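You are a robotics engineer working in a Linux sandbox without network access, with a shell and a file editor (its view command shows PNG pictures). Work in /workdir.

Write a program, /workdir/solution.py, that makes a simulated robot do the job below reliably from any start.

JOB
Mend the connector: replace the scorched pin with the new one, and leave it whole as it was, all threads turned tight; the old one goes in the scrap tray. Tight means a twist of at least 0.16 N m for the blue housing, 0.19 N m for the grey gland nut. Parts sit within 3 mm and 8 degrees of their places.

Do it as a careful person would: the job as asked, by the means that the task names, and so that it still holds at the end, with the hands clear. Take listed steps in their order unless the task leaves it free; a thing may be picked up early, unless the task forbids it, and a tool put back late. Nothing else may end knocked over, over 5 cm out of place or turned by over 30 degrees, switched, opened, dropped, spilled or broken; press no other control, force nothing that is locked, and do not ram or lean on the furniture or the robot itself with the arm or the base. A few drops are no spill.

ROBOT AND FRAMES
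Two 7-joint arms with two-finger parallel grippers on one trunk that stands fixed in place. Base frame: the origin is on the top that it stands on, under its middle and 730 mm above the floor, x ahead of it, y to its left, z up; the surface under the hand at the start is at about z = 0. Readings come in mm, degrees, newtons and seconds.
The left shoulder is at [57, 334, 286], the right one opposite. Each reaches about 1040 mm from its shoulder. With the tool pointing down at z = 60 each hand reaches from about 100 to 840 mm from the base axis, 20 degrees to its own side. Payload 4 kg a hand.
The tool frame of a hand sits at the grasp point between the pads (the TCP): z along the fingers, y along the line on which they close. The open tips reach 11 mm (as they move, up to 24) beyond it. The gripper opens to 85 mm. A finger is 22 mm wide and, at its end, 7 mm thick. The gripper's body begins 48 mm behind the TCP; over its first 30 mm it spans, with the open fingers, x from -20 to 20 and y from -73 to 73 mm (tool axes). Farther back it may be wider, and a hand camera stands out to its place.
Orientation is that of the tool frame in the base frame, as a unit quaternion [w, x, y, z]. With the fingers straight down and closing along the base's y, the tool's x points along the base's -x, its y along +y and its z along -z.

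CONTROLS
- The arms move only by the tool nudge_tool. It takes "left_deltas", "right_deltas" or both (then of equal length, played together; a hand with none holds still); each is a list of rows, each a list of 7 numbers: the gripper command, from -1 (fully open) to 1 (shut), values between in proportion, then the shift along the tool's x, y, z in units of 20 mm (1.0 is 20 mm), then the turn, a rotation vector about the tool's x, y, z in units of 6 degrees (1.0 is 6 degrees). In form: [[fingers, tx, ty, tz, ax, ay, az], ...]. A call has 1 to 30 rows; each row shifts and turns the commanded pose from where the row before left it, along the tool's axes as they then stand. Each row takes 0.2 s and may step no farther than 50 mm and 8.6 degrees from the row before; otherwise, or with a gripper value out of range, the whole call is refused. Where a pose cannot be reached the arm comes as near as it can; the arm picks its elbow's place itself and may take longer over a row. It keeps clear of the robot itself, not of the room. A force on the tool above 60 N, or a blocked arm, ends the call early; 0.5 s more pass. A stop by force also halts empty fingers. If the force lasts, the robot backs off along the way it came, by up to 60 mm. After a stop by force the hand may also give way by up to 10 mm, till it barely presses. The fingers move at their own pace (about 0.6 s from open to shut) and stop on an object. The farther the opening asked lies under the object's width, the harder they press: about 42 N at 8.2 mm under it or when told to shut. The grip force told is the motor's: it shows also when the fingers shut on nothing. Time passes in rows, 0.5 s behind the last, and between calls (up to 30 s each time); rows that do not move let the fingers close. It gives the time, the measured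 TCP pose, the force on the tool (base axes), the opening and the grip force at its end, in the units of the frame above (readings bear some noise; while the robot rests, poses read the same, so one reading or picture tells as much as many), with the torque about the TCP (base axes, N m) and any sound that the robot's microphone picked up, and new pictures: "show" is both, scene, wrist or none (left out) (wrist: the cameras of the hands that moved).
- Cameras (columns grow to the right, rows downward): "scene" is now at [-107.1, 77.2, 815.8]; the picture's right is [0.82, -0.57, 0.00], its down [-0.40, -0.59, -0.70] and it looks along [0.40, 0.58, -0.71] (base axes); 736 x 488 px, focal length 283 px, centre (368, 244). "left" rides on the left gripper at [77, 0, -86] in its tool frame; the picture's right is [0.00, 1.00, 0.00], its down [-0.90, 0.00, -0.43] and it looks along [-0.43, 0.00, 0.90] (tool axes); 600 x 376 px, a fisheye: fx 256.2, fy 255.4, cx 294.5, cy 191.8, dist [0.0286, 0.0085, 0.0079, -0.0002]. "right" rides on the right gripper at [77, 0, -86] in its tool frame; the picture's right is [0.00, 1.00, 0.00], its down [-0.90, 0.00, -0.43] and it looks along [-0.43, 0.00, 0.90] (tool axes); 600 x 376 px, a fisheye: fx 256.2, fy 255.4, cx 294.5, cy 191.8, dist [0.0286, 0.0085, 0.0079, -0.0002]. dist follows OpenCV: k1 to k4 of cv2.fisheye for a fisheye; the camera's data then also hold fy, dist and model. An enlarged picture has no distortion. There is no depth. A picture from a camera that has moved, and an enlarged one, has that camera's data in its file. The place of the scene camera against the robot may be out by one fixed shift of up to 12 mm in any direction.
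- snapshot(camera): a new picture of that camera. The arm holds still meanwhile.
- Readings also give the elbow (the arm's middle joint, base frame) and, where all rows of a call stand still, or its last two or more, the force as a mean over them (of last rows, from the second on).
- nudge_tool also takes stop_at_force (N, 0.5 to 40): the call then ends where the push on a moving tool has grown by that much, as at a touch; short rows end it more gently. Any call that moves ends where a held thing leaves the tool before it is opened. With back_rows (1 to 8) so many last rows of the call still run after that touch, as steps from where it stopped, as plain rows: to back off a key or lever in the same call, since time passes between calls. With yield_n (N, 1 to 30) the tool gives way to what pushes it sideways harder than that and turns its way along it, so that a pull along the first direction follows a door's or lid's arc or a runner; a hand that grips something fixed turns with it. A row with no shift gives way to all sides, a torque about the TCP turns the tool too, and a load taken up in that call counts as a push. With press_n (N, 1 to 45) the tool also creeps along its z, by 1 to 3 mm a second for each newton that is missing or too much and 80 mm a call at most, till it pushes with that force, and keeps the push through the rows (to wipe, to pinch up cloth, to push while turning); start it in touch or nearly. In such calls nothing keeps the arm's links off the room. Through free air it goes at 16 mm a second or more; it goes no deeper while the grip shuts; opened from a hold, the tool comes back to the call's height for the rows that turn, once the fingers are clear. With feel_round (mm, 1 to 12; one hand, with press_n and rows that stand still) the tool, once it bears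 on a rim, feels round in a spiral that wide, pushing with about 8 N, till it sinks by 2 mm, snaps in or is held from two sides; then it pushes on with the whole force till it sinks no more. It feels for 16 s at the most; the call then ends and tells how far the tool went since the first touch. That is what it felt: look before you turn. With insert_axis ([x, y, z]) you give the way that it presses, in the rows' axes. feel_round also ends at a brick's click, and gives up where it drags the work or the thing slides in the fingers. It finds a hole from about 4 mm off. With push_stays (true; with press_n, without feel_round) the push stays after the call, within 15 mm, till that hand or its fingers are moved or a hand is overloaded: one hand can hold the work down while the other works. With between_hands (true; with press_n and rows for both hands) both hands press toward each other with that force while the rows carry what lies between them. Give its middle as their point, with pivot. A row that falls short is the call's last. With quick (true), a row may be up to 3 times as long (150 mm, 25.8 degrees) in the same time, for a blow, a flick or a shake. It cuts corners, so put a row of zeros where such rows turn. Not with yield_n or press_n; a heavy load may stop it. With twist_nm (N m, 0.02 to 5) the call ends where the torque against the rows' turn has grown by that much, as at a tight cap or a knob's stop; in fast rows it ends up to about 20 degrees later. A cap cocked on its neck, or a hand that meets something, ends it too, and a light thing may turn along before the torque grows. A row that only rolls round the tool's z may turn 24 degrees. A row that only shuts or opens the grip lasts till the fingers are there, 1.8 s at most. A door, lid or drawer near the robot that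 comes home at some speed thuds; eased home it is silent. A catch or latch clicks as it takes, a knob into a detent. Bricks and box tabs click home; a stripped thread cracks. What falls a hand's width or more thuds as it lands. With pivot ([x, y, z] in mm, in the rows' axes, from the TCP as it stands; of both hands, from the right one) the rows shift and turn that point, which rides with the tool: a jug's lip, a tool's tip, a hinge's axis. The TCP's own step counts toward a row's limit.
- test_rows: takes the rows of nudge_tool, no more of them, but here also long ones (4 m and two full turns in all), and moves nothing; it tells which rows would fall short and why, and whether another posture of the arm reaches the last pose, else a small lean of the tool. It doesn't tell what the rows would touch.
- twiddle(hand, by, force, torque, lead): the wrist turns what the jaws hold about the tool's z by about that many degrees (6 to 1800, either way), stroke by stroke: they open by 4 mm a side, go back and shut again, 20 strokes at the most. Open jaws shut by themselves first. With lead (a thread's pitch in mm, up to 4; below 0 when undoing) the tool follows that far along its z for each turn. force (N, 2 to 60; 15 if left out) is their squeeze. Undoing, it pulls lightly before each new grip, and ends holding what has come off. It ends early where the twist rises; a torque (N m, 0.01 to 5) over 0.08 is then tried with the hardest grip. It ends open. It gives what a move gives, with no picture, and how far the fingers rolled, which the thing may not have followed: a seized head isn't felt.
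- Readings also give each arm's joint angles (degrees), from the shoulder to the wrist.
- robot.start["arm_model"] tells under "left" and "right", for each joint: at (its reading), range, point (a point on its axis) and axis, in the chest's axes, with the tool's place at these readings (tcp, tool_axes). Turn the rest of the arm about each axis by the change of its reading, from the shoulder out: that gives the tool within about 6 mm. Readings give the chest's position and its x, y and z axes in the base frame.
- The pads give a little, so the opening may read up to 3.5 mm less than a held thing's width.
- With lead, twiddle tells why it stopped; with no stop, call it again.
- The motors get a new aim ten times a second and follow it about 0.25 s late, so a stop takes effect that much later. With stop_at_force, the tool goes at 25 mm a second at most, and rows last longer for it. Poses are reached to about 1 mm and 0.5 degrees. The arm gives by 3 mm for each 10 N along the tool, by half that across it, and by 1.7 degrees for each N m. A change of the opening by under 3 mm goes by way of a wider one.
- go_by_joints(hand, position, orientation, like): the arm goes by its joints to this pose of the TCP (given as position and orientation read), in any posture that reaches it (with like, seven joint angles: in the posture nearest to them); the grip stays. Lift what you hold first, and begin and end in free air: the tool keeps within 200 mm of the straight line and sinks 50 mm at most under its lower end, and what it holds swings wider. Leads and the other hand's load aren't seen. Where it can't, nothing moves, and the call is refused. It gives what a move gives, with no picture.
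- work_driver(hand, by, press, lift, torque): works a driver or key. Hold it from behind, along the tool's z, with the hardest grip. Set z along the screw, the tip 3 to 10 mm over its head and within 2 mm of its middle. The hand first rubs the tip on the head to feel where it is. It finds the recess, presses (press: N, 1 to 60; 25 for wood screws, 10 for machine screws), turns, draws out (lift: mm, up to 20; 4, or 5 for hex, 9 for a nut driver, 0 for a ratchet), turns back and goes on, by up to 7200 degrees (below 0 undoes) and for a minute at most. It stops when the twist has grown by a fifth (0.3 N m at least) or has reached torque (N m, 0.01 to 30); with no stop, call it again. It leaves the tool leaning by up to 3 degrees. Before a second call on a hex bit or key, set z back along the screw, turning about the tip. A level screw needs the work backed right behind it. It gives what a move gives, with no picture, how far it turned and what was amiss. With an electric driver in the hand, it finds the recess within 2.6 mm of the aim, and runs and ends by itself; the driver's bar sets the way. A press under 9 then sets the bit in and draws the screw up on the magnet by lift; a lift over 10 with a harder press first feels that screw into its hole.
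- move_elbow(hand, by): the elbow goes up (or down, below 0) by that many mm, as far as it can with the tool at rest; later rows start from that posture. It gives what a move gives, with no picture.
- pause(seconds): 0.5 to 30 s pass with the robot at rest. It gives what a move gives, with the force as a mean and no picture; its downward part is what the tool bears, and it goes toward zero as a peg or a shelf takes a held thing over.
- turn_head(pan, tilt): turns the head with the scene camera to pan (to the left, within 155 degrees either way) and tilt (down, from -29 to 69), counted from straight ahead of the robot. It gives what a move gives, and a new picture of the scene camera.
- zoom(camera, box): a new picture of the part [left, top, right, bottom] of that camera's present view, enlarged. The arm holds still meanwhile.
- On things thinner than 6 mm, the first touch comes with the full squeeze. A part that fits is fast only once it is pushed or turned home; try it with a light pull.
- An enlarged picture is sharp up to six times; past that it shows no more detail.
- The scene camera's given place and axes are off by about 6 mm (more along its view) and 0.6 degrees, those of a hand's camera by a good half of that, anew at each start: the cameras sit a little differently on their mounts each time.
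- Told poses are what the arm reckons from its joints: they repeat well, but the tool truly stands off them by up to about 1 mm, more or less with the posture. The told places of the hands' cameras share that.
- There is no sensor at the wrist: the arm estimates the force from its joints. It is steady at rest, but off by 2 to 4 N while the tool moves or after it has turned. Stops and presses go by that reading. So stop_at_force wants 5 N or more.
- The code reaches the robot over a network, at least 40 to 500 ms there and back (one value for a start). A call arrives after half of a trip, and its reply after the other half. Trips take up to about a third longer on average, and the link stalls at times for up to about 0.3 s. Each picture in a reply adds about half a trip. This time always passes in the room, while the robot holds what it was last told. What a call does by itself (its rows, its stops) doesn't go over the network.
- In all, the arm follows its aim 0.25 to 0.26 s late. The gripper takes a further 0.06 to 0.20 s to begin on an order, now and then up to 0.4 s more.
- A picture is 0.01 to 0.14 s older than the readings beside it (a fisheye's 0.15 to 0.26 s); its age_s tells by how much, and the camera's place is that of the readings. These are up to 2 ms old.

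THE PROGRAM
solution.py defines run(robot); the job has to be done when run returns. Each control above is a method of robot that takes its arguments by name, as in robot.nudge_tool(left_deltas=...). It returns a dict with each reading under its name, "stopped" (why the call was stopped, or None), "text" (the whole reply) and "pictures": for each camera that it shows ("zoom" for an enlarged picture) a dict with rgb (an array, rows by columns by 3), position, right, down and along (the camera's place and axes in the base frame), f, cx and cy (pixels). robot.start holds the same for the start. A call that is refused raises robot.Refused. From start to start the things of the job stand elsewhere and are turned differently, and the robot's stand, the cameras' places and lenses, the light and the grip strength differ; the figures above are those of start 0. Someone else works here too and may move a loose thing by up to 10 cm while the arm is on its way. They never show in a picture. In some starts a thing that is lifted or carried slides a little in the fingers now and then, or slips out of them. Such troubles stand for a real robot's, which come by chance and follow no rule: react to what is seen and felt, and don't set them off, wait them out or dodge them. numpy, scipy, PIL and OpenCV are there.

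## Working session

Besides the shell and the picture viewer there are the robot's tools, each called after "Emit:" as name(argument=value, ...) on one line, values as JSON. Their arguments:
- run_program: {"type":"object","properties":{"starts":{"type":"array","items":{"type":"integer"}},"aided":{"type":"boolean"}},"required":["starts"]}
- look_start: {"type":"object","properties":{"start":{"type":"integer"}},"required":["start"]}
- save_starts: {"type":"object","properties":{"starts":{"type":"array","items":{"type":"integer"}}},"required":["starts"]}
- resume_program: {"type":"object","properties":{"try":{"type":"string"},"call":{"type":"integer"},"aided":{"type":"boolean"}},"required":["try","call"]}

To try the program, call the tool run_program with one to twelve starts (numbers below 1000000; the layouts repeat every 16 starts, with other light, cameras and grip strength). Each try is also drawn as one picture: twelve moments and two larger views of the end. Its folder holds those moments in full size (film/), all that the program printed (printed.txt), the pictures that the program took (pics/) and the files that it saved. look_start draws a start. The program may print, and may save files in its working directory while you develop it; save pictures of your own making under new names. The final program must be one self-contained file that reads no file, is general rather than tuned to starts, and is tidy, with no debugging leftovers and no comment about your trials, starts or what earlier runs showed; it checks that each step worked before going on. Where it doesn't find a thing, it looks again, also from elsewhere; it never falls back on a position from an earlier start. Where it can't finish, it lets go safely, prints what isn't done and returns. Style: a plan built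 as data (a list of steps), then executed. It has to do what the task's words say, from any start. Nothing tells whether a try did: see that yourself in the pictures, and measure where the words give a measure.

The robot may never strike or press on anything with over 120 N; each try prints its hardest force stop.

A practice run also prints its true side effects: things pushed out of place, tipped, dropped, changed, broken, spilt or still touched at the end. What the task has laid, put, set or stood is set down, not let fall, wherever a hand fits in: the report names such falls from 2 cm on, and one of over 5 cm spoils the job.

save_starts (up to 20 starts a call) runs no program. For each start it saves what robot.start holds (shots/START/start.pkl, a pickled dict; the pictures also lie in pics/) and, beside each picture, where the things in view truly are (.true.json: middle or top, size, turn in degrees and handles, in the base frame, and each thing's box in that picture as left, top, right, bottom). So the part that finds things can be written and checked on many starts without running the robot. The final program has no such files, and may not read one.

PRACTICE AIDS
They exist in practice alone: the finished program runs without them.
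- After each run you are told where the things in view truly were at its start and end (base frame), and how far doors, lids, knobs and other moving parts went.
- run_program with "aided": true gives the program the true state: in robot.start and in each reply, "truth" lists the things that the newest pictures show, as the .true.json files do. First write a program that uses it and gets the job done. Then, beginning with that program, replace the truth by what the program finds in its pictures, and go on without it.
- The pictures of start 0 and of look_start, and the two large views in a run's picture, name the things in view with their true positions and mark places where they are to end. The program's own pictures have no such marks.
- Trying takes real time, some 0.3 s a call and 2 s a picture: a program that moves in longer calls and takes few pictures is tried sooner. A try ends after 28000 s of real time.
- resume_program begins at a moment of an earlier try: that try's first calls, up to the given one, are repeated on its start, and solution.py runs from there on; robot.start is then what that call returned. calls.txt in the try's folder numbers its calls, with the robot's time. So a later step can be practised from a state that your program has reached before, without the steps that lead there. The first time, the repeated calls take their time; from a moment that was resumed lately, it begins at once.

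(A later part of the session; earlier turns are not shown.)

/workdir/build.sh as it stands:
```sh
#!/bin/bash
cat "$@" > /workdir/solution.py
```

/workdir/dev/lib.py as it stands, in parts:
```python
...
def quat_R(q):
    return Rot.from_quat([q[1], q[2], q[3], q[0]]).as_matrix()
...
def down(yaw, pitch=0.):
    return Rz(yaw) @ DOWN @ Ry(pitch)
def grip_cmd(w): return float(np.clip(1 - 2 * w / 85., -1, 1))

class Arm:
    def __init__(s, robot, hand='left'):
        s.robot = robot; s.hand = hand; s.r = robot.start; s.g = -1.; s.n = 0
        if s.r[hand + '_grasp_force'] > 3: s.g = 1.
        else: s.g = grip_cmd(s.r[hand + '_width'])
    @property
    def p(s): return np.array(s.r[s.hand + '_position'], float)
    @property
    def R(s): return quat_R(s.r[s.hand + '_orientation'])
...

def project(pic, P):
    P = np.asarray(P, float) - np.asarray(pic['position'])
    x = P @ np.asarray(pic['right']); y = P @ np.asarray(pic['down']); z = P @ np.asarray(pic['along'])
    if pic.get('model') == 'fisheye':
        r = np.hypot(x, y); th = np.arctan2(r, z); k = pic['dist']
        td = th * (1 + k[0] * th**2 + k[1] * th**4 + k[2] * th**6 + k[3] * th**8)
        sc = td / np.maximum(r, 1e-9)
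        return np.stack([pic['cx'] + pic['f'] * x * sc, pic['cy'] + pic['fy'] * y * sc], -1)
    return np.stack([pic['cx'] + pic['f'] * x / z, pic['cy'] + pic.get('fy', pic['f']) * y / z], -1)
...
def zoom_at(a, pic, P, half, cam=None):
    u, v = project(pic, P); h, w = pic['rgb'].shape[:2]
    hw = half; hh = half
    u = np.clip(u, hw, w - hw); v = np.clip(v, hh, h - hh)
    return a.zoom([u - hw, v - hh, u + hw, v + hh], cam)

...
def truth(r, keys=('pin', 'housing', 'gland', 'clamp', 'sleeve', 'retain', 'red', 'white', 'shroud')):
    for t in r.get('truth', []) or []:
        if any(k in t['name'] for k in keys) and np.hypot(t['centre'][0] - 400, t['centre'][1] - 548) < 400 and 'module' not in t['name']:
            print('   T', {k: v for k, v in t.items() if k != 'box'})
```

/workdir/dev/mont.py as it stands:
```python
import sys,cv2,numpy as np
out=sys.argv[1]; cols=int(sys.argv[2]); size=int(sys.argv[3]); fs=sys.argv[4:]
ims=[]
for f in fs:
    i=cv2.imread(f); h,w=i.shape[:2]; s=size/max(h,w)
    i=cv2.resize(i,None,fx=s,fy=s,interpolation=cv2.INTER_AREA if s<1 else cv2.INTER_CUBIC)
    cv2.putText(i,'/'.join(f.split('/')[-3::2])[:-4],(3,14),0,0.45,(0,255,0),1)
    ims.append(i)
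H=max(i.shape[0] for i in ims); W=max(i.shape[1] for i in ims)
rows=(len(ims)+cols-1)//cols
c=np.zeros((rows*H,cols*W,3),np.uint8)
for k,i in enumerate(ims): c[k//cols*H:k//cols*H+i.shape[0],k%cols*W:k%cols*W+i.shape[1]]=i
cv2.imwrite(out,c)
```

Emit:
resume_program(try="007_start1", call=43)

```text
start 1: the program ran to its end; ended at 188 s after 89 calls; force stops 0; side effects: none; picture: runs/008_start1/film.png
truly, at the start (base frame, mm): new pin middle [354.0, 424.0, 43.0], turned -135.0 degrees; black cord clamp middle [400.0, 548.0, 119.0], turned -135.0 degrees; blue shroud middle [399.0, 548.0, 49.0], turned -135.0 degrees; blue housing middle [400.0, 548.0, 105.0], turned -135.0 degrees; grey gland nut middle [400.0, 548.0, 143.0], turned -135.0 degrees; scrap top [251.0, 470.0, 14.0], turned -135.0 degrees; steel holder middle [400.0, 548.0, 28.0], turned -135.0 degrees; repair work board middle [400.0, 548.0, 20.0], turned -135.0 degrees; scrap tray middle [251.0, 470.0, 21.0], turned -135.0 degrees; black skirt ring middle [509.0, 431.0, 14.0], turned -135.0 degrees; brass lamp shell middle [460.0, 382.0, 13.0], turned -135.0 degrees; blue switch module middle [417.0, 332.0, 13.0], turned -135.0 degrees; switch bar leaflet middle [513.0, -103.0, 133.0], turned -135.0 degrees; grey back box middle [346.0, 64.0, 13.0], turned -135.0 degrees; white outlet module middle [375.0, 290.0, 11.0], turned -135.0 degrees; black skirt ring middle [562.0, 378.0, 14.0], turned -135.0 degrees
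truly, at the end (base frame, mm): new pin middle [354.0, 424.0, 43.0], turned -135.0 degrees; red pin keeper middle [400.0, 548.0, 92.0], turned -135.0 degrees; white liner middle [400.0, 548.0, 98.0], turned -135.0 degrees; black cord clamp middle [400.0, 548.0, 119.0], turned -135.0 degrees; blue shroud middle [399.0, 548.0, 49.0], turned -135.0 degrees; blue housing middle [588.0, 667.0, 49.0], turned 45.0 degrees; grey gland nut middle [588.0, 667.0, 87.0], turned 45.0 degrees; scrap top [251.0, 470.0, 14.0], turned -135.0 degrees; steel holder middle [400.0, 548.0, 28.0], turned -135.0 degrees; repair work board middle [400.0, 548.0, 20.0], turned -135.0 degrees; black skirt ring middle [509.0, 431.0, 14.0], turned -135.0 degrees; scrap tray middle [251.0, 470.0, 21.0], turned -135.0 degrees; brass lamp shell middle [460.0, 382.0, 13.0], turned -135.0 degrees; blue switch module middle [417.0, 332.0, 13.0], turned -135.0 degrees; black skirt ring middle [562.0, 378.0, 14.0], turned -135.0 degrees; brass lamp shell middle [513.0, 329.0, 13.0], turned -135.0 degrees
-2.5] err [-0.3 -0.1  0.2] [-0.06 -0.15 -0.03] [-0.3, 23.8, 45.1, 104.9, -19.4, 59.5, 7.9] [0.6, -2.1, -1.5]
rest [ 0.   0.  -2.5] err [-0.3 -0.2  0.3] [-0.02 -0.26 -0.03] [-0.3, 23.8, 45.1, 104.9, -19.4, 59.5, 7.9] [0.5, -2.0, -2.0]
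out [ 3.91  2.84 -4.61] err [-0.31  0.26  0.41] [-0.02 -0.26 -0.03] [-0.9, 24.6, 44.8, 104.1, -19.9, 59.7, 8.3] [0.7, -2.0, -1.1]
back [ 0.   0.  -2.5] err [-0.4 -0.1  0.7] [-0.06 -0.15 -0.03] [-0.3, 23.7, 45.0, 104.9, -19.3, 59.6, 7.9] [0.2, -1.3, -1.0]
rest [ 0.   0.  -2.5] err [-0.4 -0.1  0.6] [-0.02 -0.26 -0.03] [-0.3, 23.7, 45.0, 104.8, -19.3, 59.6, 7.9] [0.2, -1.8, -0.6]
out [-3.8  -1.87 -2.38] err [-0.2   0.37  0.28] [-0.06 -0.15 -0.03] [-0.1, 23.2, 45.1, 105.6, -19.0, 59.2, 7.9] [0.9, -1.7, -2.6]
back [ 0.   0.  -2.5] err [0.  0.1 0.7] [-0.06 -0.15 -0.03] [-0.4, 23.8, 44.9, 104.7, -19.3, 59.6, 7.9] [2.1, -1.3, -1.3]
rest [ 0.   0.  -2.5] err [-0.1  0.   0.6] [-0.02 -0.26 -0.03] [-0.4, 23.7, 44.9, 104.8, -19.3, 59.6, 7.9] [2.2, -1.2, -1.0]
out [-6.98 -0.66 -6.24] err [-0.32  0.36  0.64] [-0.06 -0.15 -0.03] [-0.6, 23.2, 45.0, 106.2, -19.2, 58.5, 8.4] [1.4, -0.5, -0.8]
back [ 0.   0.  -2.5] err [0.1 0.  0.3] [-0.02 -0.26 -0.03] [-0.4, 23.8, 44.8, 104.7, -19.2, 59.6, 7.8] [0.3, -0.2, -2.0]
rest [ 0.   0.  -2.5] err [-0.2  0.1  0.3] [-0.02 -0.26 -0.03] [-0.4, 23.7, 44.8, 104.8, -19.3, 59.6, 7.8] [0.0, -0.4, -0.4]
out [-2.2  -1.63 -3.45] err [-0.1  -0.17  0.65] [-0.02 -0.26 -0.03] [-0.2, 23.4, 44.8, 105.4, -19.1, 59.2, 7.7] [2.5, -0.5, -0.4]
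back [ 0.   0.  -2.5] err [-0.7 -0.1  0.8] [-0.02 -0.26 -0.03] [-0.4, 23.6, 44.8, 104.9, -19.2, 59.6, 7.7] [0.6, -0.9, -1.5]
rest [ 0.   0.  -2.5] err [-0.7 -0.2  0.8] [-0.02 -0.26 -0.03] [-0.4, 23.6, 44.8, 104.9, -19.2, 59.5, 7.7] [0.2, -0.8, -1.4]
out [ 1.23  3.13 -2.89] err [-0.03 -0.23  0.39] [-0.06 -0.15 -0.03] [-1.0, 24.1, 44.6, 104.3, -19.5, 59.7, 8.2] [0.1, -2.2, -2.4]
back [ 0.   0.  -2.5] err [-0.1  0.3  0.2] [-0.02 -0.26 -0.03] [-0.6, 23.8, 44.7, 104.8, -19.2, 59.5, 7.8] [0.7, -0.2, -2.2]
rest [ 0.   0.  -2.5] err [-0.1  0.2  0.2] [-0.02 -0.26 -0.03] [-0.6, 23.8, 44.7, 104.8, -19.3, 59.5, 7.8] [0.9, 0.1, -2.0]
out [ 4.1  -2.   -1.45] err [-0.6   0.4   0.05] [-0.02 -0.26 -0.03] [-0.2, 23.9, 44.6, 104.3, -19.3, 59.9, 7.2] [0.5, 0.5, -2.0]
back [ 0.   0.  -2.5] err [0.1 0.4 0.2] [-0.06 -0.15 -0.03] [-0.6, 23.7, 44.6, 104.8, -19.2, 59.5, 7.8] [2.4, -0.3, -1.9]
rest [ 0.   0.  -2.5] err [0.1 0.3 0.3] [-0.02 -0.26 -0.03] [-0.6, 23.7, 44.6, 104.7, -19.2, 59.5, 7.8] [2.8, -0.4, -1.6]
```

```bash
cd /workdir; cat runs/008_start1/printed.txt | cut -c1-190; tail -3 runs/007_start1/calls.txt
```

```text
[go] t=112.5 p=[314.7, 633.2, 200.1] yaw=-45.3 tilt=[ 0.2 -0.1] f=[2.4, -0.9, -1.4] m=[0.26, 0.62, 0.01] w=60.0 gf=0.0 j7=-50.8
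[go] t=115.7 p=[401.0, 548.1, 199.8] yaw=-135.1 tilt=[-0.2 -0.2] f=[0.2, -0.7, -1.8] m=[0.12, 0.2, -0.18] w=60.0 gf=0.1 j7=8.0
[pause] t=117.2 p=[400.8, 548.4, 199.7] yaw=-135.0 tilt=[-0.2 -0.2] f=[-0.9, -1.4, -1.0] m=[0.24, 0.09, -0.12] w=60.0 gf=0.1 j7=7.9
x [0.25 0.   0.  ] err [-0.25  0.    0.  ] [-0.02 -0.26 -0.03] [-0.1, 23.7, 45.4, 104.6, -19.4, 60.0, 7.9] [-0.5, -1.4, -1.1]
x [0.5 0.  0. ] err [-0.5  0.   0. ] [-0.02 -0.26 -0.03] [-0.1, 23.7, 45.4, 104.6, -19.4, 60.0, 7.9] [-0.3, -1.3, -1.4]
x [0.75 0.   0.  ] err [-0.75  0.    0.  ] [-0.02 -0.26 -0.03] [-0.1, 23.7, 45.4, 104.6, -19.4, 60.0, 7.9] [-0.1, -1.6, -1.5]
x [1. 0. 0.] err [ 0.  -0.2 -0.1] [-0.02 -0.26 -0.03] [0.0, 23.8, 45.4, 104.5, -19.4, 60.0, 7.8] [0.0, -1.3, -1.8]
x [1.25 0.   0.  ] err [-0.35 -0.2  -0.1 ] [-0.02 -0.26 -0.03] [0.0, 23.8, 45.4, 104.5, -19.4, 60.0, 7.8] [-0.1, -1.0, -1.4]
x [1.5 0.  0. ] err [-0.5 -0.2 -0.1] [-0.02 -0.26 -0.03] [0.0, 23.8, 45.4, 104.5, -19.4, 60.0, 7.8] [0.1, -1.4, -1.4]
x [1.75 0.   0.  ] err [ 0.05  0.1  -0.1 ] [-0.02 -0.26 -0.03] [0.0, 23.9, 45.3, 104.3, -19.4, 60.1, 7.8] [1.0, -0.4, -0.4]
x [2. 0. 0.] err [-0.2  0.1  0.1] [-0.17 -0.19 -0.03] [0.0, 23.9, 45.3, 104.3, -19.4, 60.1, 7.8] [0.8, -0.9, -0.6]
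x [2.25 0.   0.  ] err [-0.45  0.1   0.  ] [-0.02 -0.26 -0.03] [0.0, 23.9, 45.3, 104.3, -19.4, 60.1, 7.8] [0.8, -1.1, -0.8]
x [2.5 0.  0. ] err [ 0.3 -0.4 -0.2] [-0.17 -0.19 -0.03] [0.0, 23.9, 45.3, 104.2, -19.5, 60.1, 7.7] [0.6, -0.1, -2.2]
x [2.75 0.   0.  ] err [-0.05 -0.3  -0.3 ] [-0.02 -0.26 -0.03] [0.0, 23.9, 45.3, 104.2, -19.5, 60.1, 7.7] [0.8, 0.2, -2.1]
x [3. 0. 0.] err [ 0.   0.5 -0.4] [-0.02 -0.26 -0.03] [-0.1, 24.0, 45.2, 104.1, -19.5, 60.2, 7.8] [0.3, -1.5, -1.4]
x [3.25 0.   0.  ] err [-0.25  0.4  -0.4 ] [-0.02 -0.26 -0.03] [-0.1, 24.0, 45.2, 104.1, -19.5, 60.2, 7.8] [0.6, -1.4, -0.7]
x [3.5 0.  0. ] err [ 0.5 -0.1 -0.3] [-0.02 -0.26 -0.03] [0.0, 24.1, 45.2, 104.0, -19.6, 60.2, 7.7] [0.0, -1.2, -1.1]
-x [3.25 0.   0.  ] err [ 0.65  0.   -0.4 ] [-0.02 -0.26 -0.03] [-0.1, 24.1, 45.2, 104.0, -19.6, 60.2, 7.7] [-0.3, -0.9, -1.0]
-x [3. 0. 0.] err [-0.1  0.6 -0.3] [-0.02 -0.26 -0.03] [-0.1, 24.0, 45.2, 104.1, -19.5, 60.1, 7.8] [1.0, -0.8, -0.8]
-x [2.75 0.   0.  ] err [ 0.25  0.5  -0.2 ] [-0.02 -0.26 -0.03] [-0.1, 24.0, 45.2, 104.1, -19.5, 60.1, 7.8] [1.6, -0.7, -1.1]
-x [2.5 0.  0. ] err [ 0.5  0.5 -0.3] [-0.02 -0.26 -0.03] [-0.1, 24.0, 45.2, 104.1, -19.5, 60.1, 7.8] [1.9, -0.6, -0.9]
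-x [2.25 0.   0.  ] err [ 0.75  0.5  -0.3 ] [-0.02 -0.26 -0.03] [-0.1, 24.0, 45.2, 104.1, -19.5, 60.1, 7.8] [1.6, -0.3, -1.0]
-x [2. 0. 0.] err [-0.5 -0.1 -0.6] [-0.02 -0.26 -0.03] [0.0, 23.9, 45.3, 104.4, -19.4, 60.0, 7.8] [0.8, -0.2, -3.0]
-x [1.75 0.   0.  ] err [-0.25 -0.1  -0.6 ] [-0.02 -0.26 -0.03] [-0.1, 23.9, 45.3, 104.4, -19.4, 60.0, 7.8] [1.2, -0.3, -3.0]
-x [1.5 0.  0. ] err [ 0.  -0.1 -0.6] [-0.02 -0.26 -0.03] [-0.1, 23.9, 45.3, 104.4, -19.4, 60.0, 7.8] [1.0, -0.1, -2.7]
-x [1.25 0.   0.  ] err [ 0.25 -0.1  -0.6 ] [-0.02 -0.26 -0.03] [-0.1, 23.9, 45.3, 104.4, -19.4, 60.0, 7.8] [0.6, -0.2, -3.1]
-x [1. 0. 0.] err [-0.3  0.3 -0.4] [-0.02 -0.26 -0.03] [-0.1, 23.8, 45.3, 104.5, -19.4, 60.0, 7.9] [1.6, -1.3, -2.2]
-x [0.75 0.   0.  ] err [ 0.05  0.2  -0.3 ] [-0.02 -0.26 -0.03] [-0.1, 23.8, 45.3, 104.5, -19.4, 60.0, 7.9] [1.4, -1.2, -2.5]
-x [0.5 0.  0. ] err [ 0.3  0.2 -0.4] [-0.02 -0.26 -0.03] [-0.1, 23.8, 45.3, 104.5, -19.4, 60.0, 7.9] [1.5, -1.2, -2.2]
-x [0.25 0.   0.  ] err [ 0.55  0.2  -0.3 ] [-0.02 -0.26 -0.03] [-0.1, 23.8, 45.3, 104.5, -19.4, 60.0, 7.9] [1.5, -1.2, -2.3]
-x [0. 0. 0.] err [-0.7 -0.2 -0.4] [-0.02 -0.26 -0.03] [-0.1, 23.6, 45.3, 104.7, -19.3, 59.8, 7.9] [2.1, -1.7, -2.2]
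y [0.   0.25 0.  ] err [-0.5   0.15 -0.4 ] [-0.02 -0.26 -0.13] [-0.2, 23.7, 45.3, 104.6, -19.3, 59.9, 7.9] [3.3, -2.5, -1.4]
y [0.  0.5 0. ] err [-0.5 -0.5 -0.2] [-0.02 -0.26 -0.03] [-0.1, 23.7, 45.3, 104.6, -19.3, 59.9, 7.9] [2.8, -1.3, -1.4]
y [0.   0.75 0.  ] err [-0.2   0.15 -0.2 ] [-0.06 -0.15 -0.03] [-0.3, 23.8, 45.3, 104.5, -19.4, 60.0, 8.0] [1.0, -1.5, -1.0]
y [0. 1. 0.] err [-0.1 -0.1 -0.3] [-0.02 -0.26 -0.03] [-0.3, 23.8, 45.3, 104.5, -19.4, 60.0, 8.0] [1.4, -1.3, -1.4]
y [0.   1.25 0.  ] err [-0.1  -0.35 -0.2 ] [-0.02 -0.26 -0.03] [-0.3, 23.8, 45.3, 104.5, -19.4, 60.0, 8.0] [0.8, -1.5, -1.4]
y [0.  1.5 0. ] err [-0.9  0.2 -0.4] [-0.02 -0.26 -0.03] [-0.4, 23.7, 45.3, 104.6, -19.3, 59.9, 8.1] [1.6, -1.6, -1.3]
y [0.   1.75 0.  ] err [-0.3   0.65 -0.2 ] [-0.02 -0.26 -0.13] [-0.5, 23.8, 45.3, 104.4, -19.4, 60.0, 8.2] [1.1, -1.5, -1.4]
y [0. 2. 0.] err [-0.3  0.1 -0.1] [-0.02 -0.26 -0.03] [-0.4, 23.8, 45.3, 104.5, -19.4, 60.0, 8.2] [1.2, -2.1, -0.8]
y [0.   2.25 0.  ] err [-0.2   0.65 -0.1 ] [-0.06 -0.15 -0.03] [-0.6, 23.9, 45.2, 104.3, -19.4, 60.1, 8.3] [1.1, -2.9, -1.4]
y [0.  2.5 0. ] err [-0.2  0.4 -0.1] [-0.02 -0.26 -0.03] [-0.6, 23.9, 45.2, 104.3, -19.4, 60.1, 8.3] [1.5, -2.6, -1.5]
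y [0.   2.75 0.  ] err [-0.2   0.15 -0.1 ] [-0.02 -0.26 -0.03] [-0.6, 23.9, 45.2, 104.3, -19.4, 60.1, 8.3] [1.8, -2.3, -1.2]
y [0. 3. 0.] err [-0.2 -0.1 -0.1] [-0.02 -0.26 -0.03] [-0.6, 23.9, 45.2, 104.3, -19.4, 60.1, 8.3] [1.5, -2.5, -1.1]
-y [0.   2.75 0.  ] err [-0.2   0.15 -0.1 ] [-0.02 -0.26 -0.03] [-0.6, 23.9, 45.2, 104.3, -19.4, 60.1, 8.3] [1.3, -2.4, -1.2]
-y [0.  2.5 0. ] err [-0.2  0.4 -0.1] [-0.02 -0.26 -0.03] [-0.6, 23.9, 45.2, 104.3, -19.4, 60.1, 8.3] [1.4, -2.1, -1.2]
-y [0.   2.25 0.  ] err [-0.2   0.65 -0.1 ] [-0.02 -0.26 -0.03] [-0.6, 23.9, 45.2, 104.3, -19.4, 60.1, 8.3] [1.6, -1.8, -1.3]
-y [0. 2. 0.] err [-0.2  0.9 -0.1] [-0.02 -0.26 -0.03] [-0.6, 23.9, 45.2, 104.3, -19.4, 60.1, 8.2] [1.4, -1.9, -1.2]
-y [0.   1.75 0.  ] err [-0.4   0.25  0.  ] [-0.02 -0.26 -0.03] [-0.4, 23.7, 45.2, 104.5, -19.3, 60.0, 8.1] [1.6, -1.6, -1.3]
-y [0.  1.5 0. ] err [-0.4  0.5  0. ] [-0.02 -0.26 -0.03] [-0.4, 23.8, 45.2, 104.5, -19.4, 60.0, 8.1] [1.5, -1.6, -1.3]
-y [0.   1.25 0.  ] err [-0.4   0.75  0.  ] [-0.02 -0.26 -0.03] [-0.4, 23.8, 45.2, 104.5, -19.4, 60.0, 8.1] [1.6, -1.6, -1.5]
-y [0. 1. 0.] err [-0.4  1.   0. ] [-0.02 -0.26 -0.03] [-0.4, 23.8, 45.2, 104.5, -19.4, 60.0, 8.1] [1.7, -1.7, -1.5]
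-y [0.   0.75 0.  ] err [ 0.   -0.15 -0.1 ] [-0.02 -0.26 -0.03] [-0.2, 23.7, 45.2, 104.5, -19.3, 59.9, 7.9] [1.6, -0.6, -0.4]
-y [0.  0.5 0. ] err [0.  0.2 0. ] [-0.02 -0.26 -0.03] [-0.2, 23.7, 45.2, 104.5, -19.3, 60.0, 7.9] [1.1, -0.4, -0.9]
-y [0.   0.25 0.  ] err [ 0.    0.45 -0.1 ] [-0.02 -0.26 -0.03] [-0.2, 23.7, 45.2, 104.5, -19.3, 60.0, 7.9] [0.9, -0.4, -0.6]
-y [0. 0. 0.] err [-0.3 -0.2 -0.3] [-0.02 -0.26 -0.03] [-0.1, 23.6, 45.3, 104.7, -19.2, 59.9, 7.8] [0.6, -1.4, -1.8]
-z [ 0.    0.   -0.25] err [-0.3  -0.2   0.05] [-0.02 -0.26 -0.03] [-0.1, 23.6, 45.3, 104.7, -19.3, 59.9, 7.8] [0.7, -1.1, -2.0]
-z [ 0.   0.  -0.5] err [-0.3 -0.2  0.3] [-0.02 -0.26 -0.03] [-0.1, 23.6, 45.3, 104.7, -19.3, 59.9, 7.8] [0.9, -1.1, -1.7]
-z [ 0.    0.   -0.75] err [-0.3  -0.2   0.55] [-0.02 -0.26 -0.03] [-0.1, 23.6, 45.3, 104.7, -19.3, 59.9, 7.8] [1.4, -0.9, -1.6]
-z [ 0.  0. -1.] err [-0.3 -0.2  0.8] [-0.02 -0.26 -0.03] [-0.1, 23.6, 45.3, 104.7, -19.3, 59.9, 7.8] [1.2, -0.9, -1.6]
-z [ 0.    0.   -1.25] err [-0.5  -0.3  -0.15] [-0.02 -0.26 -0.03] [-0.2, 23.7, 45.2, 104.8, -19.3, 59.7, 7.9] [0.4, -1.4, -0.2]
-z [ 0.   0.  -1.5] err [-0.4 -0.3  0.2] [-0.02 -0.26 -0.03] [-0.1, 23.7, 45.2, 104.8, -19.3, 59.7, 7.9] [0.1, -1.5, -0.3]
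-z [ 0.    0.   -1.75] err [-0.4  -0.3   0.45] [-0.02 -0.26 -0.03] [-0.1, 23.7, 45.2, 104.8, -19.3, 59.7, 7.9] [0.3, -1.6, -0.3]
-z [ 0.  0. -2.] err [-0.4 -0.3  0.7] [-0.02 -0.26 -0.03] [-0.1, 23.7, 45.2, 104.8, -19.3, 59.7, 7.9] [0.3, -2.0, -0.3]
-z [ 0.    0.   -2.25] err [-0.4  -0.3   0.95] [-0.02 -0.26 -0.03] [-0.1, 23.7, 45.2, 104.8, -19.3, 59.7, 7.9] [0.1, -1.9, -0.4]
-z [ 0.   0.  -2.5] err [-0.3 -0.2  0.2] [-0.02 -0.26 -0.03] [-0.2, 23.8, 45.1, 104.9, -19.4, 59.5, 8.0] [0.6, -0.5, -0.2]
out [ 0.38 -0.4  -0.58] err [-0.98 -0.    0.38] [-0.02 -0.26 -0.03] [-0.1, 23.6, 45.2, 104.7, -19.2, 59.9, 7.8] [0.5, -0.4, -1.9]
back [ 0.   0.  -2.5] err [-0.5 -0.1  0. ] [-0.02 -0.26 -0.03] [-0.3, 23.8, 45.1, 104.9, -19.4, 59.5, 8.0] [0.3, -1.1, -1.6]
rest [ 0.   0.  -2.5] err [-0.5 -0.2  0.1] [-0.02 -0.26 -0.03] [-0.2, 23.8, 45.1, 104.9, -19.4, 59.5, 8.0] [0.8, -0.7, -1.5]
out [ 0.31 -1.61 -1.42] err [-0.21  0.21  0.32] [-0.02 -0.26 -0.03] [0.0, 23.6, 45.1, 104.8, -19.3, 59.7, 7.7] [0.5, -1.0, -2.0]
back [ 0.   0.  -2.5] err [-0.3 -0.1  0.2] [-0.06 -0.15 -0.03] [-0.3, 23.8, 45.1, 104.9, -19.4, 59.5, 7.9] [0.6, -2.1, -1.5]
rest [ 0.   0.  -2.5] err [-0.3 -0.2  0.3] [-0.02 -0.26 -0.03] [-0.3, 23.8, 45.1, 104.9, -19.4, 59.5, 7.9] [0.5, -2.0, -2.0]
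out [ 3.91  2.84 -4.61] err [-0.31  0.26  0.41] [-0.02 -0.26 -0.03] [-0.9, 24.6, 44.8, 104.1, -19.9, 59.7, 8.3] [0.7, -2.0, -1.1]
back [ 0.   0.  -2.5] err [-0.4 -0.1  0.7] [-0.06 -0.15 -0.03] [-0.3, 23.7, 45.0, 104.9, -19.3, 59.6, 7.9] [0.2, -1.3, -1.0]
rest [ 0.   0.  -2.5] err [-0.4 -0.1  0.6] [-0.02 -0.26 -0.03] [-0.3, 23.7, 45.0, 104.8, -19.3, 59.6, 7.9] [0.2, -1.8, -0.6]
out [-3.8  -1.87 -2.38] err [-0.2   0.37  0.28] [-0.06 -0.15 -0.03] [-0.1, 23.2, 45.1, 105.6, -19.0, 59.2, 7.9] [0.9, -1.7, -2.6]
back [ 0.   0.  -2.5] err [0.  0.1 0.7] [-0.06 -0.15 -0.03] [-0.4, 23.8, 44.9, 104.7, -19.3, 59.6, 7.9] [2.1, -1.3, -1.3]
rest [ 0.   0.  -2.5] err [-0.1  0.   0.6] [-0.02 -0.26 -0.03] [-0.4, 23.7, 44.9, 104.8, -19.3, 59.6, 7.9] [2.2, -1.2, -1.0]
out [-6.98 -0.66 -6.24] err [-0.32  0.36  0.64] [-0.06 -0.15 -0.03] [-0.6, 23.2, 45.0, 106.2, -19.2, 58.5, 8.4] [1.4, -0.5, -0.8]
back [ 0.   0.  -2.5] err [0.1 0.  0.3] [-0.02 -0.26 -0.03] [-0.4, 23.8, 44.8, 104.7, -19.2, 59.6, 7.8] [0.3, -0.2, -2.0]
rest [ 0.   0.  -2.5] err [-0.2  0.1  0.3] [-0.02 -0.26 -0.03] [-0.4, 23.7, 44.8, 104.8, -19.3, 59.6, 7.8] [0.0, -0.4, -0.4]
out [-2.2  -1.63 -3.45] err [-0.1  -0.17  0.65] [-0.02 -0.26 -0.03] [-0.2, 23.4, 44.8, 105.4, -19.1, 59.2, 7.7] [2.5, -0.5, -0.4]
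back [ 0.   0.  -2.5] err [-0.7 -0.1  0.8] [-0.02 -0.26 -0.03] [-0.4, 23.6, 44.8, 104.9, -19.2, 59.6, 7.7] [0.6, -0.9, -1.5]
rest [ 0.   0.  -2.5] err [-0.7 -0.2  0.8] [-0.02 -0.26 -0.03] [-0.4, 23.6, 44.8, 104.9, -19.2, 59.5, 7.7] [0.2, -0.8, -1.4]
out [ 1.23  3.13 -2.89] err [-0.03 -0.23  0.39] [-0.06 -0.15 -0.03] [-1.0, 24.1, 44.6, 104.3, -19.5, 59.7, 8.2] [0.1, -2.2, -2.4]
back [ 0.   0.  -2.5] err [-0.1  0.3  0.2] [-0.02 -0.26 -0.03] [-0.6, 23.8, 44.7, 104.8, -19.2, 59.5, 7.8] [0.7, -0.2, -2.2]
rest [ 0.   0.  -2.5] err [-0.1  0.2  0.2] [-0.02 -0.26 -0.03] [-0.6, 23.8, 44.7, 104.8, -19.3, 59.5, 7.8] [0.9, 0.1, -2.0]
out [ 4.1  -2.   -1.45] err [-0.6   0.4   0.05] [-0.02 -0.26 -0.03] [-0.2, 23.9, 44.6, 104.3, -19.3, 59.9, 7.2] [0.5, 0.5, -2.0]
back [ 0.   0.  -2.5] err [0.1 0.4 0.2] [-0.06 -0.15 -0.03] [-0.6, 23.7, 44.6, 104.8, -19.2, 59.5, 7.8] [2.4, -0.3, -1.9]
rest [ 0.   0.  -2.5] err [0.1 0.3 0.3] [-0.02 -0.26 -0.03] [-0.6, 23.7, 44.6, 104.7, -19.2, 59.5, 7.8] [2.8, -0.4, -1.6]
43 110.6 s nudge_tool
44 110.7 s snapshot
45 110.8 s zoom
```

```bash
cd /workdir; python3 - <<'EOF'
s=open('dev/lib.py').read()
i=s.index('class Arm:'); j=s.index('def project(')
new='''LOG = open('log.txt', 'a') if not globals().get('NOLOG') else None
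def say(*a):
    print(*a, file=LOG, flush=True)
class Arm:
    def __init__(s, robot, hand='left'):
        s.robot = robot; s.hand = hand; s.r = robot.start; s.g = -1.; s.n = 0
        if s.r[hand + '_grasp_force'] > 3: s.g = 1.
        else: s.g = grip_cmd(s.r[hand + '_width'])
        s.sync()
    def sync(s): s.cp, s.cR = s.p, s.R
    @property
    def p(s): return np.array(s.r[s.hand + '_position'], float)
    @property
    def R(s): return quat_R(s.r[s.hand + '_orientation'])
    @property
    def f(s): return np.array(s.r[s.hand + '_force'], float)
    @property
    def m(s): return np.array(s.r[s.hand + '_moment'], float)
    @property
    def w(s): return s.r[s.hand + '_width']
    def log(s, tag):
        r = s.r; h = s.hand; R = s.R
        yaw = math.degrees(math.atan2(-R[0, 1], R[1, 1]))
        say(f"[{tag}] t={r['clock']:.1f} p={r[h+'_position']} yaw={yaw:.1f} tilt={np.round(np.degrees(R[:2,2]),1)} f={r[h+'_force']} mz={r[h+'_moment'][2]} w={r[h+'_width']} gf={r[h+'_grasp_force']} j7={r[h+'_joint angles'][6]}" + (" STOP" if r['stopped'] else ''))
        extra = [l for l in r['text'].split('\\n') if not l.startswith(('clock', 'left_', 'right_', 'chest', 'head pan', 'left joints allow', 'right joints allow'))]
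        if extra: say('     >>', ' | '.join(extra))
    def call(s, name, tag=None, **k):
        r = getattr(s.robot, name)(**k)
        if s.hand + '_position' in r: s.r = r
        s.log(tag or name)
        if name not in ('nudge_tool', 'pause'): s.sync()
        return r
    def rows(s, rows, tag='rows', **k):
        for i in range(0, len(rows), 30):
            part = [[float(x) for x in row] for row in rows[i:i + 30]]
            r = s.call('nudge_tool', tag, **{s.hand + '_deltas': part}, **k)
            for row in part:
                s.cp = s.cp + s.cR @ np.array(row[1:4]) * 20
                s.cR = s.cR @ Rot.from_rotvec(np.array(row[4:]) * 6, degrees=True).as_matrix()
            if r['stopped'] or 'press_n' in k or 'yield_n' in k:
                s.sync()
            if r['stopped']: break
        return r
    def plan(s, p0, R0, p1, R1, g, step=30., astep=8., ease=True):
        rv = Rot.from_matrix(R0.T @ R1).as_rotvec(degrees=True)
        d = np.array(p1, float) - p0
        if np.linalg.norm(rv[:2]) < 1e-6 and np.linalg.norm(d) < 1e-6: astep = max(astep, 16)
        n = max(1, int(math.ceil(max(np.linalg.norm(d) / step, np.linalg.norm(rv) / astep))))
        w = np.ones(n)
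        if ease and (np.linalg.norm(d) / n > 8 or np.linalg.norm(rv) / n > 4): w = np.r_[.5, w[1:], .5, .2, .05]
        w = w / w.sum()
        out = []; Rc = R0
        for x in w:
            out.append([g, *(Rc.T @ d * x / 20), *(rv * x / 6)])
            Rc = Rc @ Rot.from_rotvec(rv * x, degrees=True).as_matrix()
        return out
    def go(s, p=None, R=None, g=None, step=30., astep=8., tag='go', **k):
        if g is not None: s.g = g
        p = s.cp if p is None else p; R = s.cR if R is None else R
        return s.rows(s.plan(s.cp, s.cR, p, R, s.g, step, astep), tag, **k)
    def settle(s, p, R, tol=.35, n=6):
        p = np.array(p, float)
        for i in range(n):
            e = s.p - p; er = Rot.from_matrix(s.R @ R.T).as_rotvec(degrees=True)
            if np.hypot(*e[:2]) < tol and abs(e[2]) < 1 and np.linalg.norm(er) < .4: break
            s.cp = s.cp + e * .6; s.cR = Rot.from_rotvec(er * .6, degrees=True).as_matrix() @ s.cR
            s.rows(s.plan(s.cp, s.cR, p + [0, 0, 3], R, s.g) + s.plan(p + [0, 0, 3], R, p, R, s.g), 'settle')
    def grip(s, g, tag='grip', **k):
        s.g = g
        return s.rows([[g, 0, 0, 0, 0, 0, 0]], tag, **k)
    def snap(s, cam=None):
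        cam = cam or s.hand
        r = s.robot.snapshot(camera=cam); truth(r)
        return r['pictures'][cam]
    def zoom(s, box, cam=None):
        r = s.robot.zoom(camera=cam or s.hand, box=[int(round(b)) for b in box])
        return r['pictures']['zoom']

'''
s=s[:i]+new+s[j:]
s=s.replace("print('   T', {k: v for k, v in t.items() if k != 'box'})","say('   T', t['name'], t['centre'], t['size'], t['yaw'], t['tilt'], t['foot_top_z'])")
s=s.replace("if any(k in t['name'] for k in keys) and","if 'centre' in t and any(k in t['name'] for k in keys) and")
open('dev/lib.py','w').write(s)
EOF
cat > dev/e1.py <<'EOF'
def run(robot):
    a = Arm(robot)
    C = np.array([400., 548, 0]); R = down(-135)
    a.go(C + [0, 0, 150], R, g=grip_cmd(62))
    a.settle(C + [0, 0, 150], R)
    a.go(C + [0, 0, 115], R, step=10)
    a.grip(grip_cmd(36))
    pic = a.snap(); zoom_at(a, pic, C + [0, 0, 100], 90)
    a.go(C + [0, 0, 150], R, step=4)
    pic = a.snap(); zoom_at(a, pic, C + [0, 0, 100], 90)
    P = C + U * 130 + V * 55
    a.go(P + [0, 0, 150]); a.go(P + [0, 0, 52])
    a.go(P + [0, 0, 35], step=2, stop_at_force=6)
    a.grip(grip_cmd(60))
    a.go(a.cp + [0, 0, 110])
    a.go(C + [0, 0, 150], R)
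    pic = a.snap(); zoom_at(a, pic, C + [0, 0, 85], 55)
    a.go(C + [0, 0, 150] - U * 77, R)
    pic = a.snap(); zoom_at(a, pic, C + [0, 0, 85], 55)
    a.go(C + [0, 0, 150], R, g=grip_cmd(30))
    a.settle(C + [0, 0, 150], R)
    a.go(C + [0, 0, 120], R, step=10)
    pic = a.snap(); zoom_at(a, pic, C + [0, 0, 95], 70)
EOF
./build.sh dev/lib.py dev/e1.py
```

```text
(no output)
```

Emit:
resume_program(try="007_start1", call=39, aided=true)

```text
start 1: the program ran to its end; ended at 133 s after 24 calls; force stops 0; side effects: none; picture: runs/009_start1/film.png
truly, at the start (base frame, mm): new pin middle [354.0, 424.0, 43.0], turned -135.0 degrees; black cord clamp middle [400.0, 548.0, 119.0], turned -135.0 degrees; blue shroud middle [399.0, 548.0, 49.0], turned -135.0 degrees; blue housing middle [400.0, 548.0, 105.0], turned -135.0 degrees; grey gland nut middle [400.0, 548.0, 143.0], turned -135.0 degrees; scrap top [251.0, 470.0, 14.0], turned -135.0 degrees; steel holder middle [400.0, 548.0, 28.0], turned -135.0 degrees; repair work board middle [400.0, 548.0, 20.0], turned -135.0 degrees; scrap tray middle [251.0, 470.0, 21.0], turned -135.0 degrees; black skirt ring middle [509.0, 431.0, 14.0], turned -135.0 degrees; brass lamp shell middle [460.0, 382.0, 13.0], turned -135.0 degrees; blue switch module middle [417.0, 332.0, 13.0], turned -135.0 degrees; switch bar leaflet middle [513.0, -103.0, 133.0], turned -135.0 degrees; grey back box middle [346.0, 64.0, 13.0], turned -135.0 degrees; white outlet module middle [375.0, 290.0, 11.0], turned -135.0 degrees; black skirt ring middle [562.0, 378.0, 14.0], turned -135.0 degrees
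truly, at the end (base frame, mm): new pin middle [354.0, 424.0, 43.0], turned -135.0 degrees; blue pin middle [387.0, 544.0, 63.0], turned -135.0 degrees; green pin middle [409.0, 539.0, 63.0], turned -135.0 degrees; red pin keeper middle [400.0, 548.0, 92.0], turned -135.0 degrees; white liner middle [453.0, 679.0, 25.0], turned -135.0 degrees; black cord clamp middle [453.0, 679.0, 46.0], turned -135.0 degrees; blue shroud middle [399.0, 548.0, 49.0], turned -135.0 degrees; blue housing middle [588.0, 667.0, 49.0], turned 45.0 degrees; grey gland nut middle [588.0, 667.0, 87.0], turned 45.0 degrees; scorched pin middle [403.0, 560.0, 63.0], turned -135.0 degrees; scrap top [251.0, 470.0, 14.0], turned -135.0 degrees; steel holder middle [400.0, 548.0, 28.0], turned -135.0 degrees; repair work board middle [400.0, 548.0, 20.0], turned -135.0 degrees; black skirt ring middle [509.0, 431.0, 14.0], turned -135.0 degrees; scrap tray middle [251.0, 470.0, 21.0], turned -135.0 degrees; brass lamp shell middle [460.0, 382.0, 13.0], turned -135.0 degrees
```

```bash
cd /workdir; D=runs/009_start1; ls $D; grep -v '   T ' $D/log.txt | cut -c1-190; grep '   T ' $D/log.txt | tail -12;  python3 dev/mont.py tmp/m.png 3 600 $D/pics/*zoom.png; tail -3 $D/calls.txt
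```

```text
calls.txt
film
film.png
log.txt
pics
printed.txt
solution.py
[go] t=107.3 p=[399.9, 548.3, 150.8] yaw=-135.1 tilt=[-0.2 -0.2] f=[2.1, -1.5, 0.0] mz=0.11 w=62.1 gf=0.1 j7=11.1
[go] t=109.2 p=[400.2, 547.7, 115.9] yaw=-135.1 tilt=[-0.3 -0.1] f=[1.0, 0.2, 0.0] mz=0.17 w=62.1 gf=0.0 j7=14.8
[grip] t=111.1 p=[400.1, 547.6, 115.8] yaw=-135.1 tilt=[0.  0.3] f=[-0.1, -1.4, -0.1] mz=0.05 w=41.7 gf=21.0 j7=14.6
[go] t=113.7 p=[400.3, 548.1, 150.4] yaw=-135.1 tilt=[0.  0.3] f=[0.6, -0.9, -2.6] mz=-0.08 w=41.7 gf=21.4 j7=11.4
[go] t=116.1 p=[453.2, 678.8, 150.3] yaw=-135.1 tilt=[-0.1  0.2] f=[-0.8, -2.7, -0.7] mz=0.06 w=41.7 gf=20.7 j7=18.7
[go] t=118.1 p=[453.5, 678.7, 53.1] yaw=-135.1 tilt=[0.  0.3] f=[2.1, -0.8, -0.5] mz=0.1 w=41.7 gf=21.2 j7=22.5
[go] t=120.3 p=[453.7, 678.5, 42.5] yaw=-135.1 tilt=[-0.1  0.2] f=[-1.4, -1.6, 0.1] mz=0.01 w=41.7 gf=21.2 j7=23.5 STOP
     >> stopped in row 8 (left hand): the force on the tool changed by as much as was asked; the commanded pose now lies on the row's line, as far along as the tool got
[grip] t=121.5 p=[453.0, 679.1, 42.6] yaw=-135.1 tilt=[-0.1  0.2] f=[-1.6, -1.2, 0.2] mz=0.16 w=59.7 gf=0.1 j7=23.6
[go] t=123.4 p=[453.3, 678.5, 152.7] yaw=-135.1 tilt=[0.  0.3] f=[-1.9, 0.2, -2.4] mz=-0.12 w=59.7 gf=0.0 j7=18.1
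[go] t=125.6 p=[399.9, 548.6, 150.6] yaw=-135.1 tilt=[ 0.  -0.1] f=[0.4, 1.3, -1.1] mz=-0.06 w=59.7 gf=0.2 j7=11.6
[go] t=127.6 p=[345.4, 493.6, 150.6] yaw=-135.1 tilt=[-0.  -0.3] f=[-0.8, 0.7, -1.8] mz=-0.07 w=59.7 gf=0.0 j7=6.2
[go] t=129.6 p=[400.4, 548.3, 149.9] yaw=-135.1 tilt=[-0.1 -0.1] f=[-1.4, -0.5, -0.9] mz=0.02 w=29.7 gf=0.0 j7=12.1
[settle] t=130.6 p=[400.2, 548.2, 150.3] yaw=-135.1 tilt=[-0.1 -0.1] f=[0.6, -1.7, -1.4] mz=-0.04 w=29.7 gf=0.0 j7=12.0
[go] t=132.3 p=[399.4, 547.8, 120.0] yaw=-135.1 tilt=[-0.  -0.3] f=[-1.0, -0.6, -0.9] mz=-0.02 w=29.7 gf=0.1 j7=14.6
   T grey gland nut [588.0, 667.0, 87.0] [35.0, 35.0, 19.0] 45.0 0 [77.0, 96.0]
   T scorched pin [403.0, 560.0, 63.0] [12.0, 12.0, 62.0] -135.0 0 [32.0, 94.0]
   T new pin [354.0, 424.0, 43.0] [12.0, 12.0, 62.0] -135.0 0 [12.0, 74.0]
   T blue pin [387.0, 544.0, 63.0] [12.0, 12.0, 62.0] -135.0 0 [32.0, 94.0]
   T green pin [409.0, 539.0, 63.0] [12.0, 12.0, 62.0] -135.0 0 [32.0, 94.0]
   T red pin keeper [400.0, 548.0, 92.0] [41.0, 40.0, 27.0] -135.0 0 [78.0, 105.0]
   T white liner [453.0, 679.0, 25.0] [42.0, 42.0, 30.0] -135.0 0 [10.0, 40.0]
   T black cord clamp [453.0, 679.0, 46.0] [42.0, 42.0, 19.0] -135.0 0 [36.0, 55.0]
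   T blue shroud [399.0, 548.0, 49.0] [56.0, 57.0, 50.0] -135.0 0 [24.0, 74.0]
   T blue housing [588.0, 667.0, 49.0] [55.0, 55.0, 78.0] 45.0 0 [10.0, 88.0]
   T grey gland nut [588.0, 667.0, 87.0] [35.0, 35.0, 19.0] 45.0 0 [77.0, 96.0]
   T scorched pin [403.0, 560.0, 63.0] [12.0, 12.0, 62.0] -135.0 0 [32.0, 94.0]
61 132.3 s nudge_tool
62 132.4 s snapshot
63 132.5 s zoom
```

View /workdir/tmp/m.png

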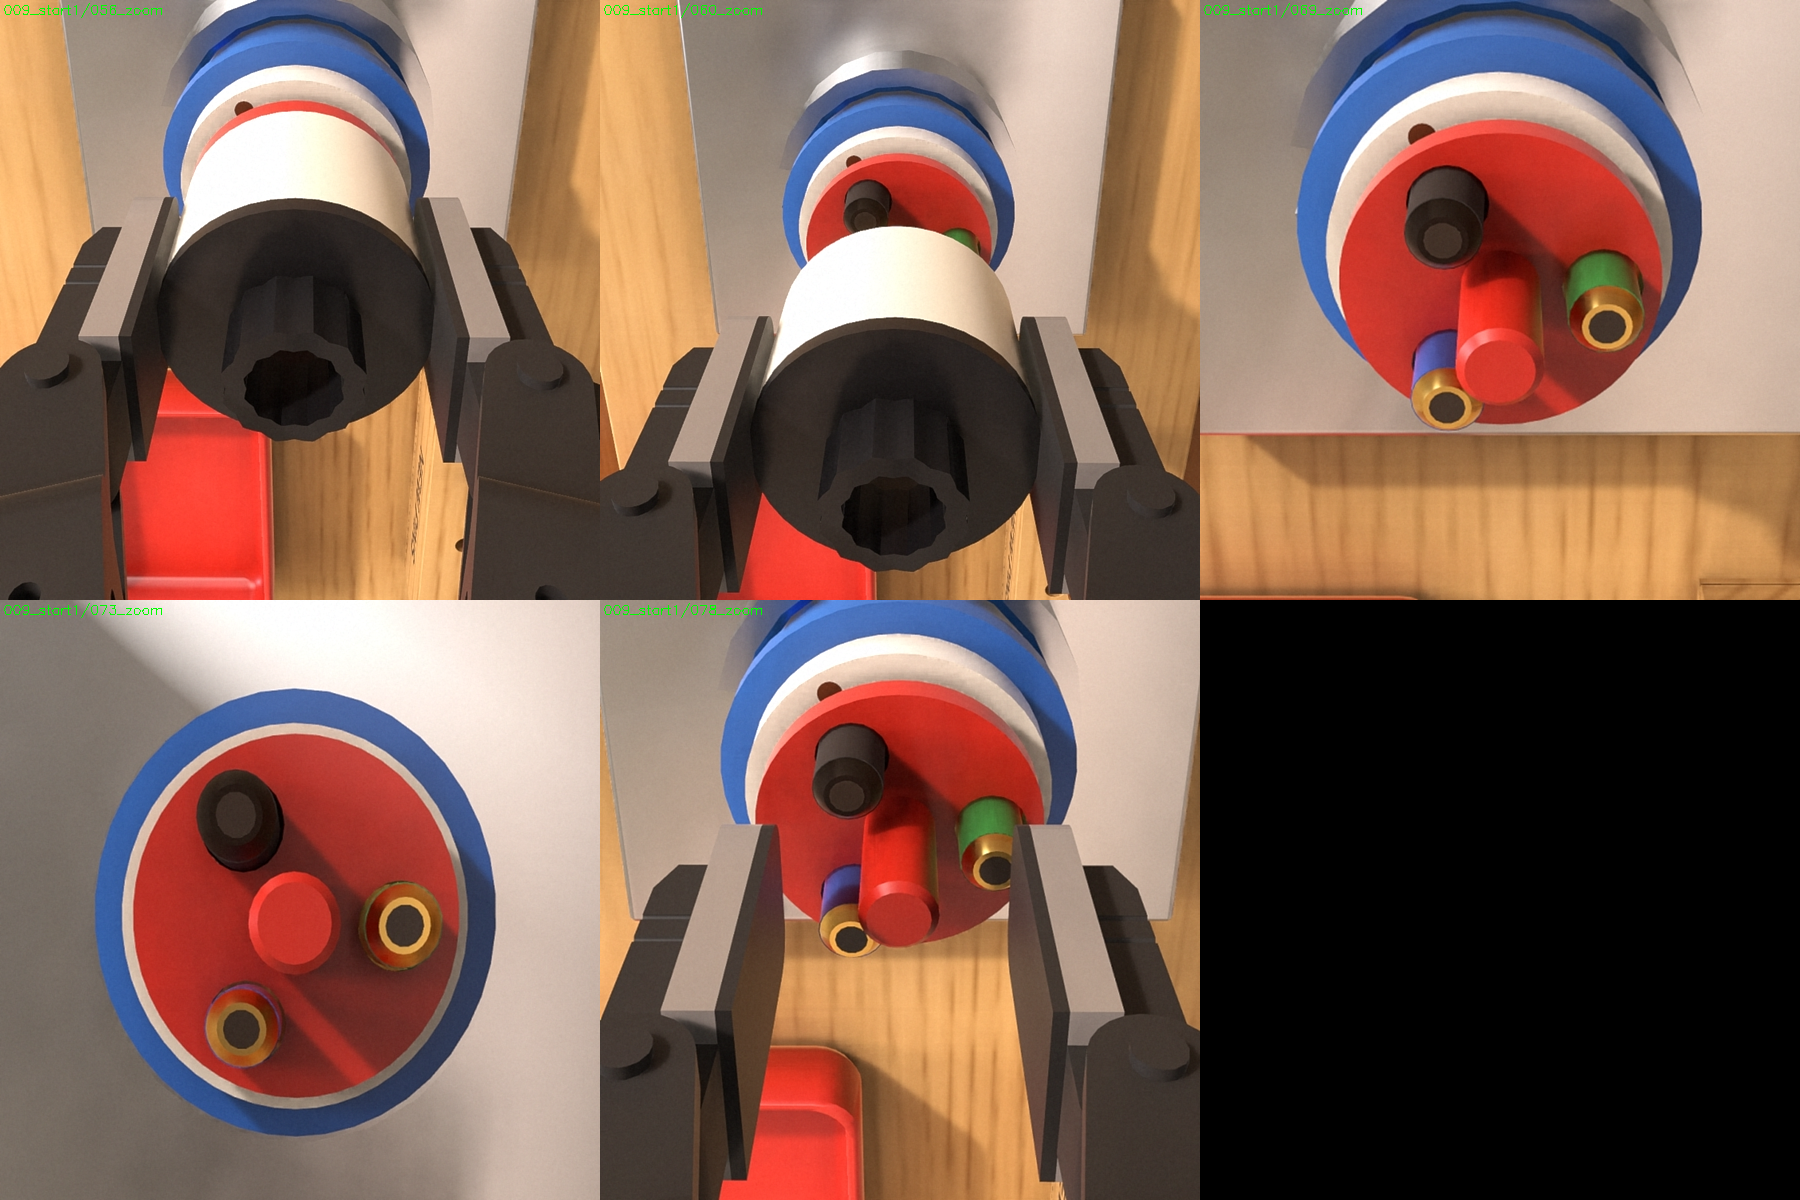

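```bash
cd /workdir; cat > dev/e1.py <<'EOF'
def run(robot):
    a = Arm(robot)
    C = np.array([400., 548, 0]); R = down(-105)
    a.go(C + [0, 0, 130], R, g=grip_cmd(24))
    a.go(C + [0, 0, 120], R)
    a.settle(C + [0, 0, 120], R)
    a.grip(1)
    a.go(C + [0, 0, 145], R, step=3)
    pic = a.snap(); zoom_at(a, pic, C + [0, 0, 110], 70)
    P = C + U * 130 - V * 45
    a.go(P + [0, 0, 145]); a.go(P + [0, 0, 60])
    a.go(P + [0, 0, 45], step=2, stop_at_force=6)
    a.grip(grip_cmd(30))
    a.go(a.cp + [0, 0, 15])
    pic = a.snap(); zoom_at(a, pic, P + [0, 0, 20], 60)
    a.go(P + [0, 0, 135])
    S = C + 13 * np.array([math.cos(math.radians(75)), math.sin(math.radians(75)), 0])
    a.go(S + [0, 0, 135], g=grip_cmd(22))
    pic = a.snap(); zoom_at(a, pic, C + [0, 0, 80], 55)
    a.go(S + [0, 0, 104], step=10); a.settle(S + [0, 0, 104], R)
    a.grip(1)
    for z in (108, 115, 130, 155):
        a.go(S + [0, 0, z], step=2)
    pic = a.snap(); zoom_at(a, pic, S + [0, 0, 105], 70)
    T = np.array([251., 470, 14])
    a.go(T + [0, 0, 150], down(-45))
    Rt = down(-45, -62)
    tip = T - V * 26 + [0, 0, 6]
    a.go(tip - Rt[:, 2] * 72 + [0, 0, 60], Rt)
    a.go(tip - Rt[:, 2] * 72, Rt, step=10)
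    pic = a.snap()
    a.grip(grip_cmd(25))
    pic = a.snap()
    a.go(a.cp + [0, 0, 70])
    N = np.array([353.7, 424.2, 0])
    a.go(T + [0, 0, 150], down(-45))
    a.go(N + [0, 0, 130], R)
    a.go(N + [0, 0, 84], R, step=10); a.settle(N + [0, 0, 84], R)
    a.grip(1)
    a.go(N + [0, 0, 120], step=3)
    a.go(N + [0, 0, 155])
    a.go(S + [0, 0, 155]); a.settle(S + [0, 0, 150], R)
    pic = a.snap(); zoom_at(a, pic, S + [0, 0, 100], 60)
EOF
./build.sh dev/lib.py dev/e1.py
```

```text
(no output)
```

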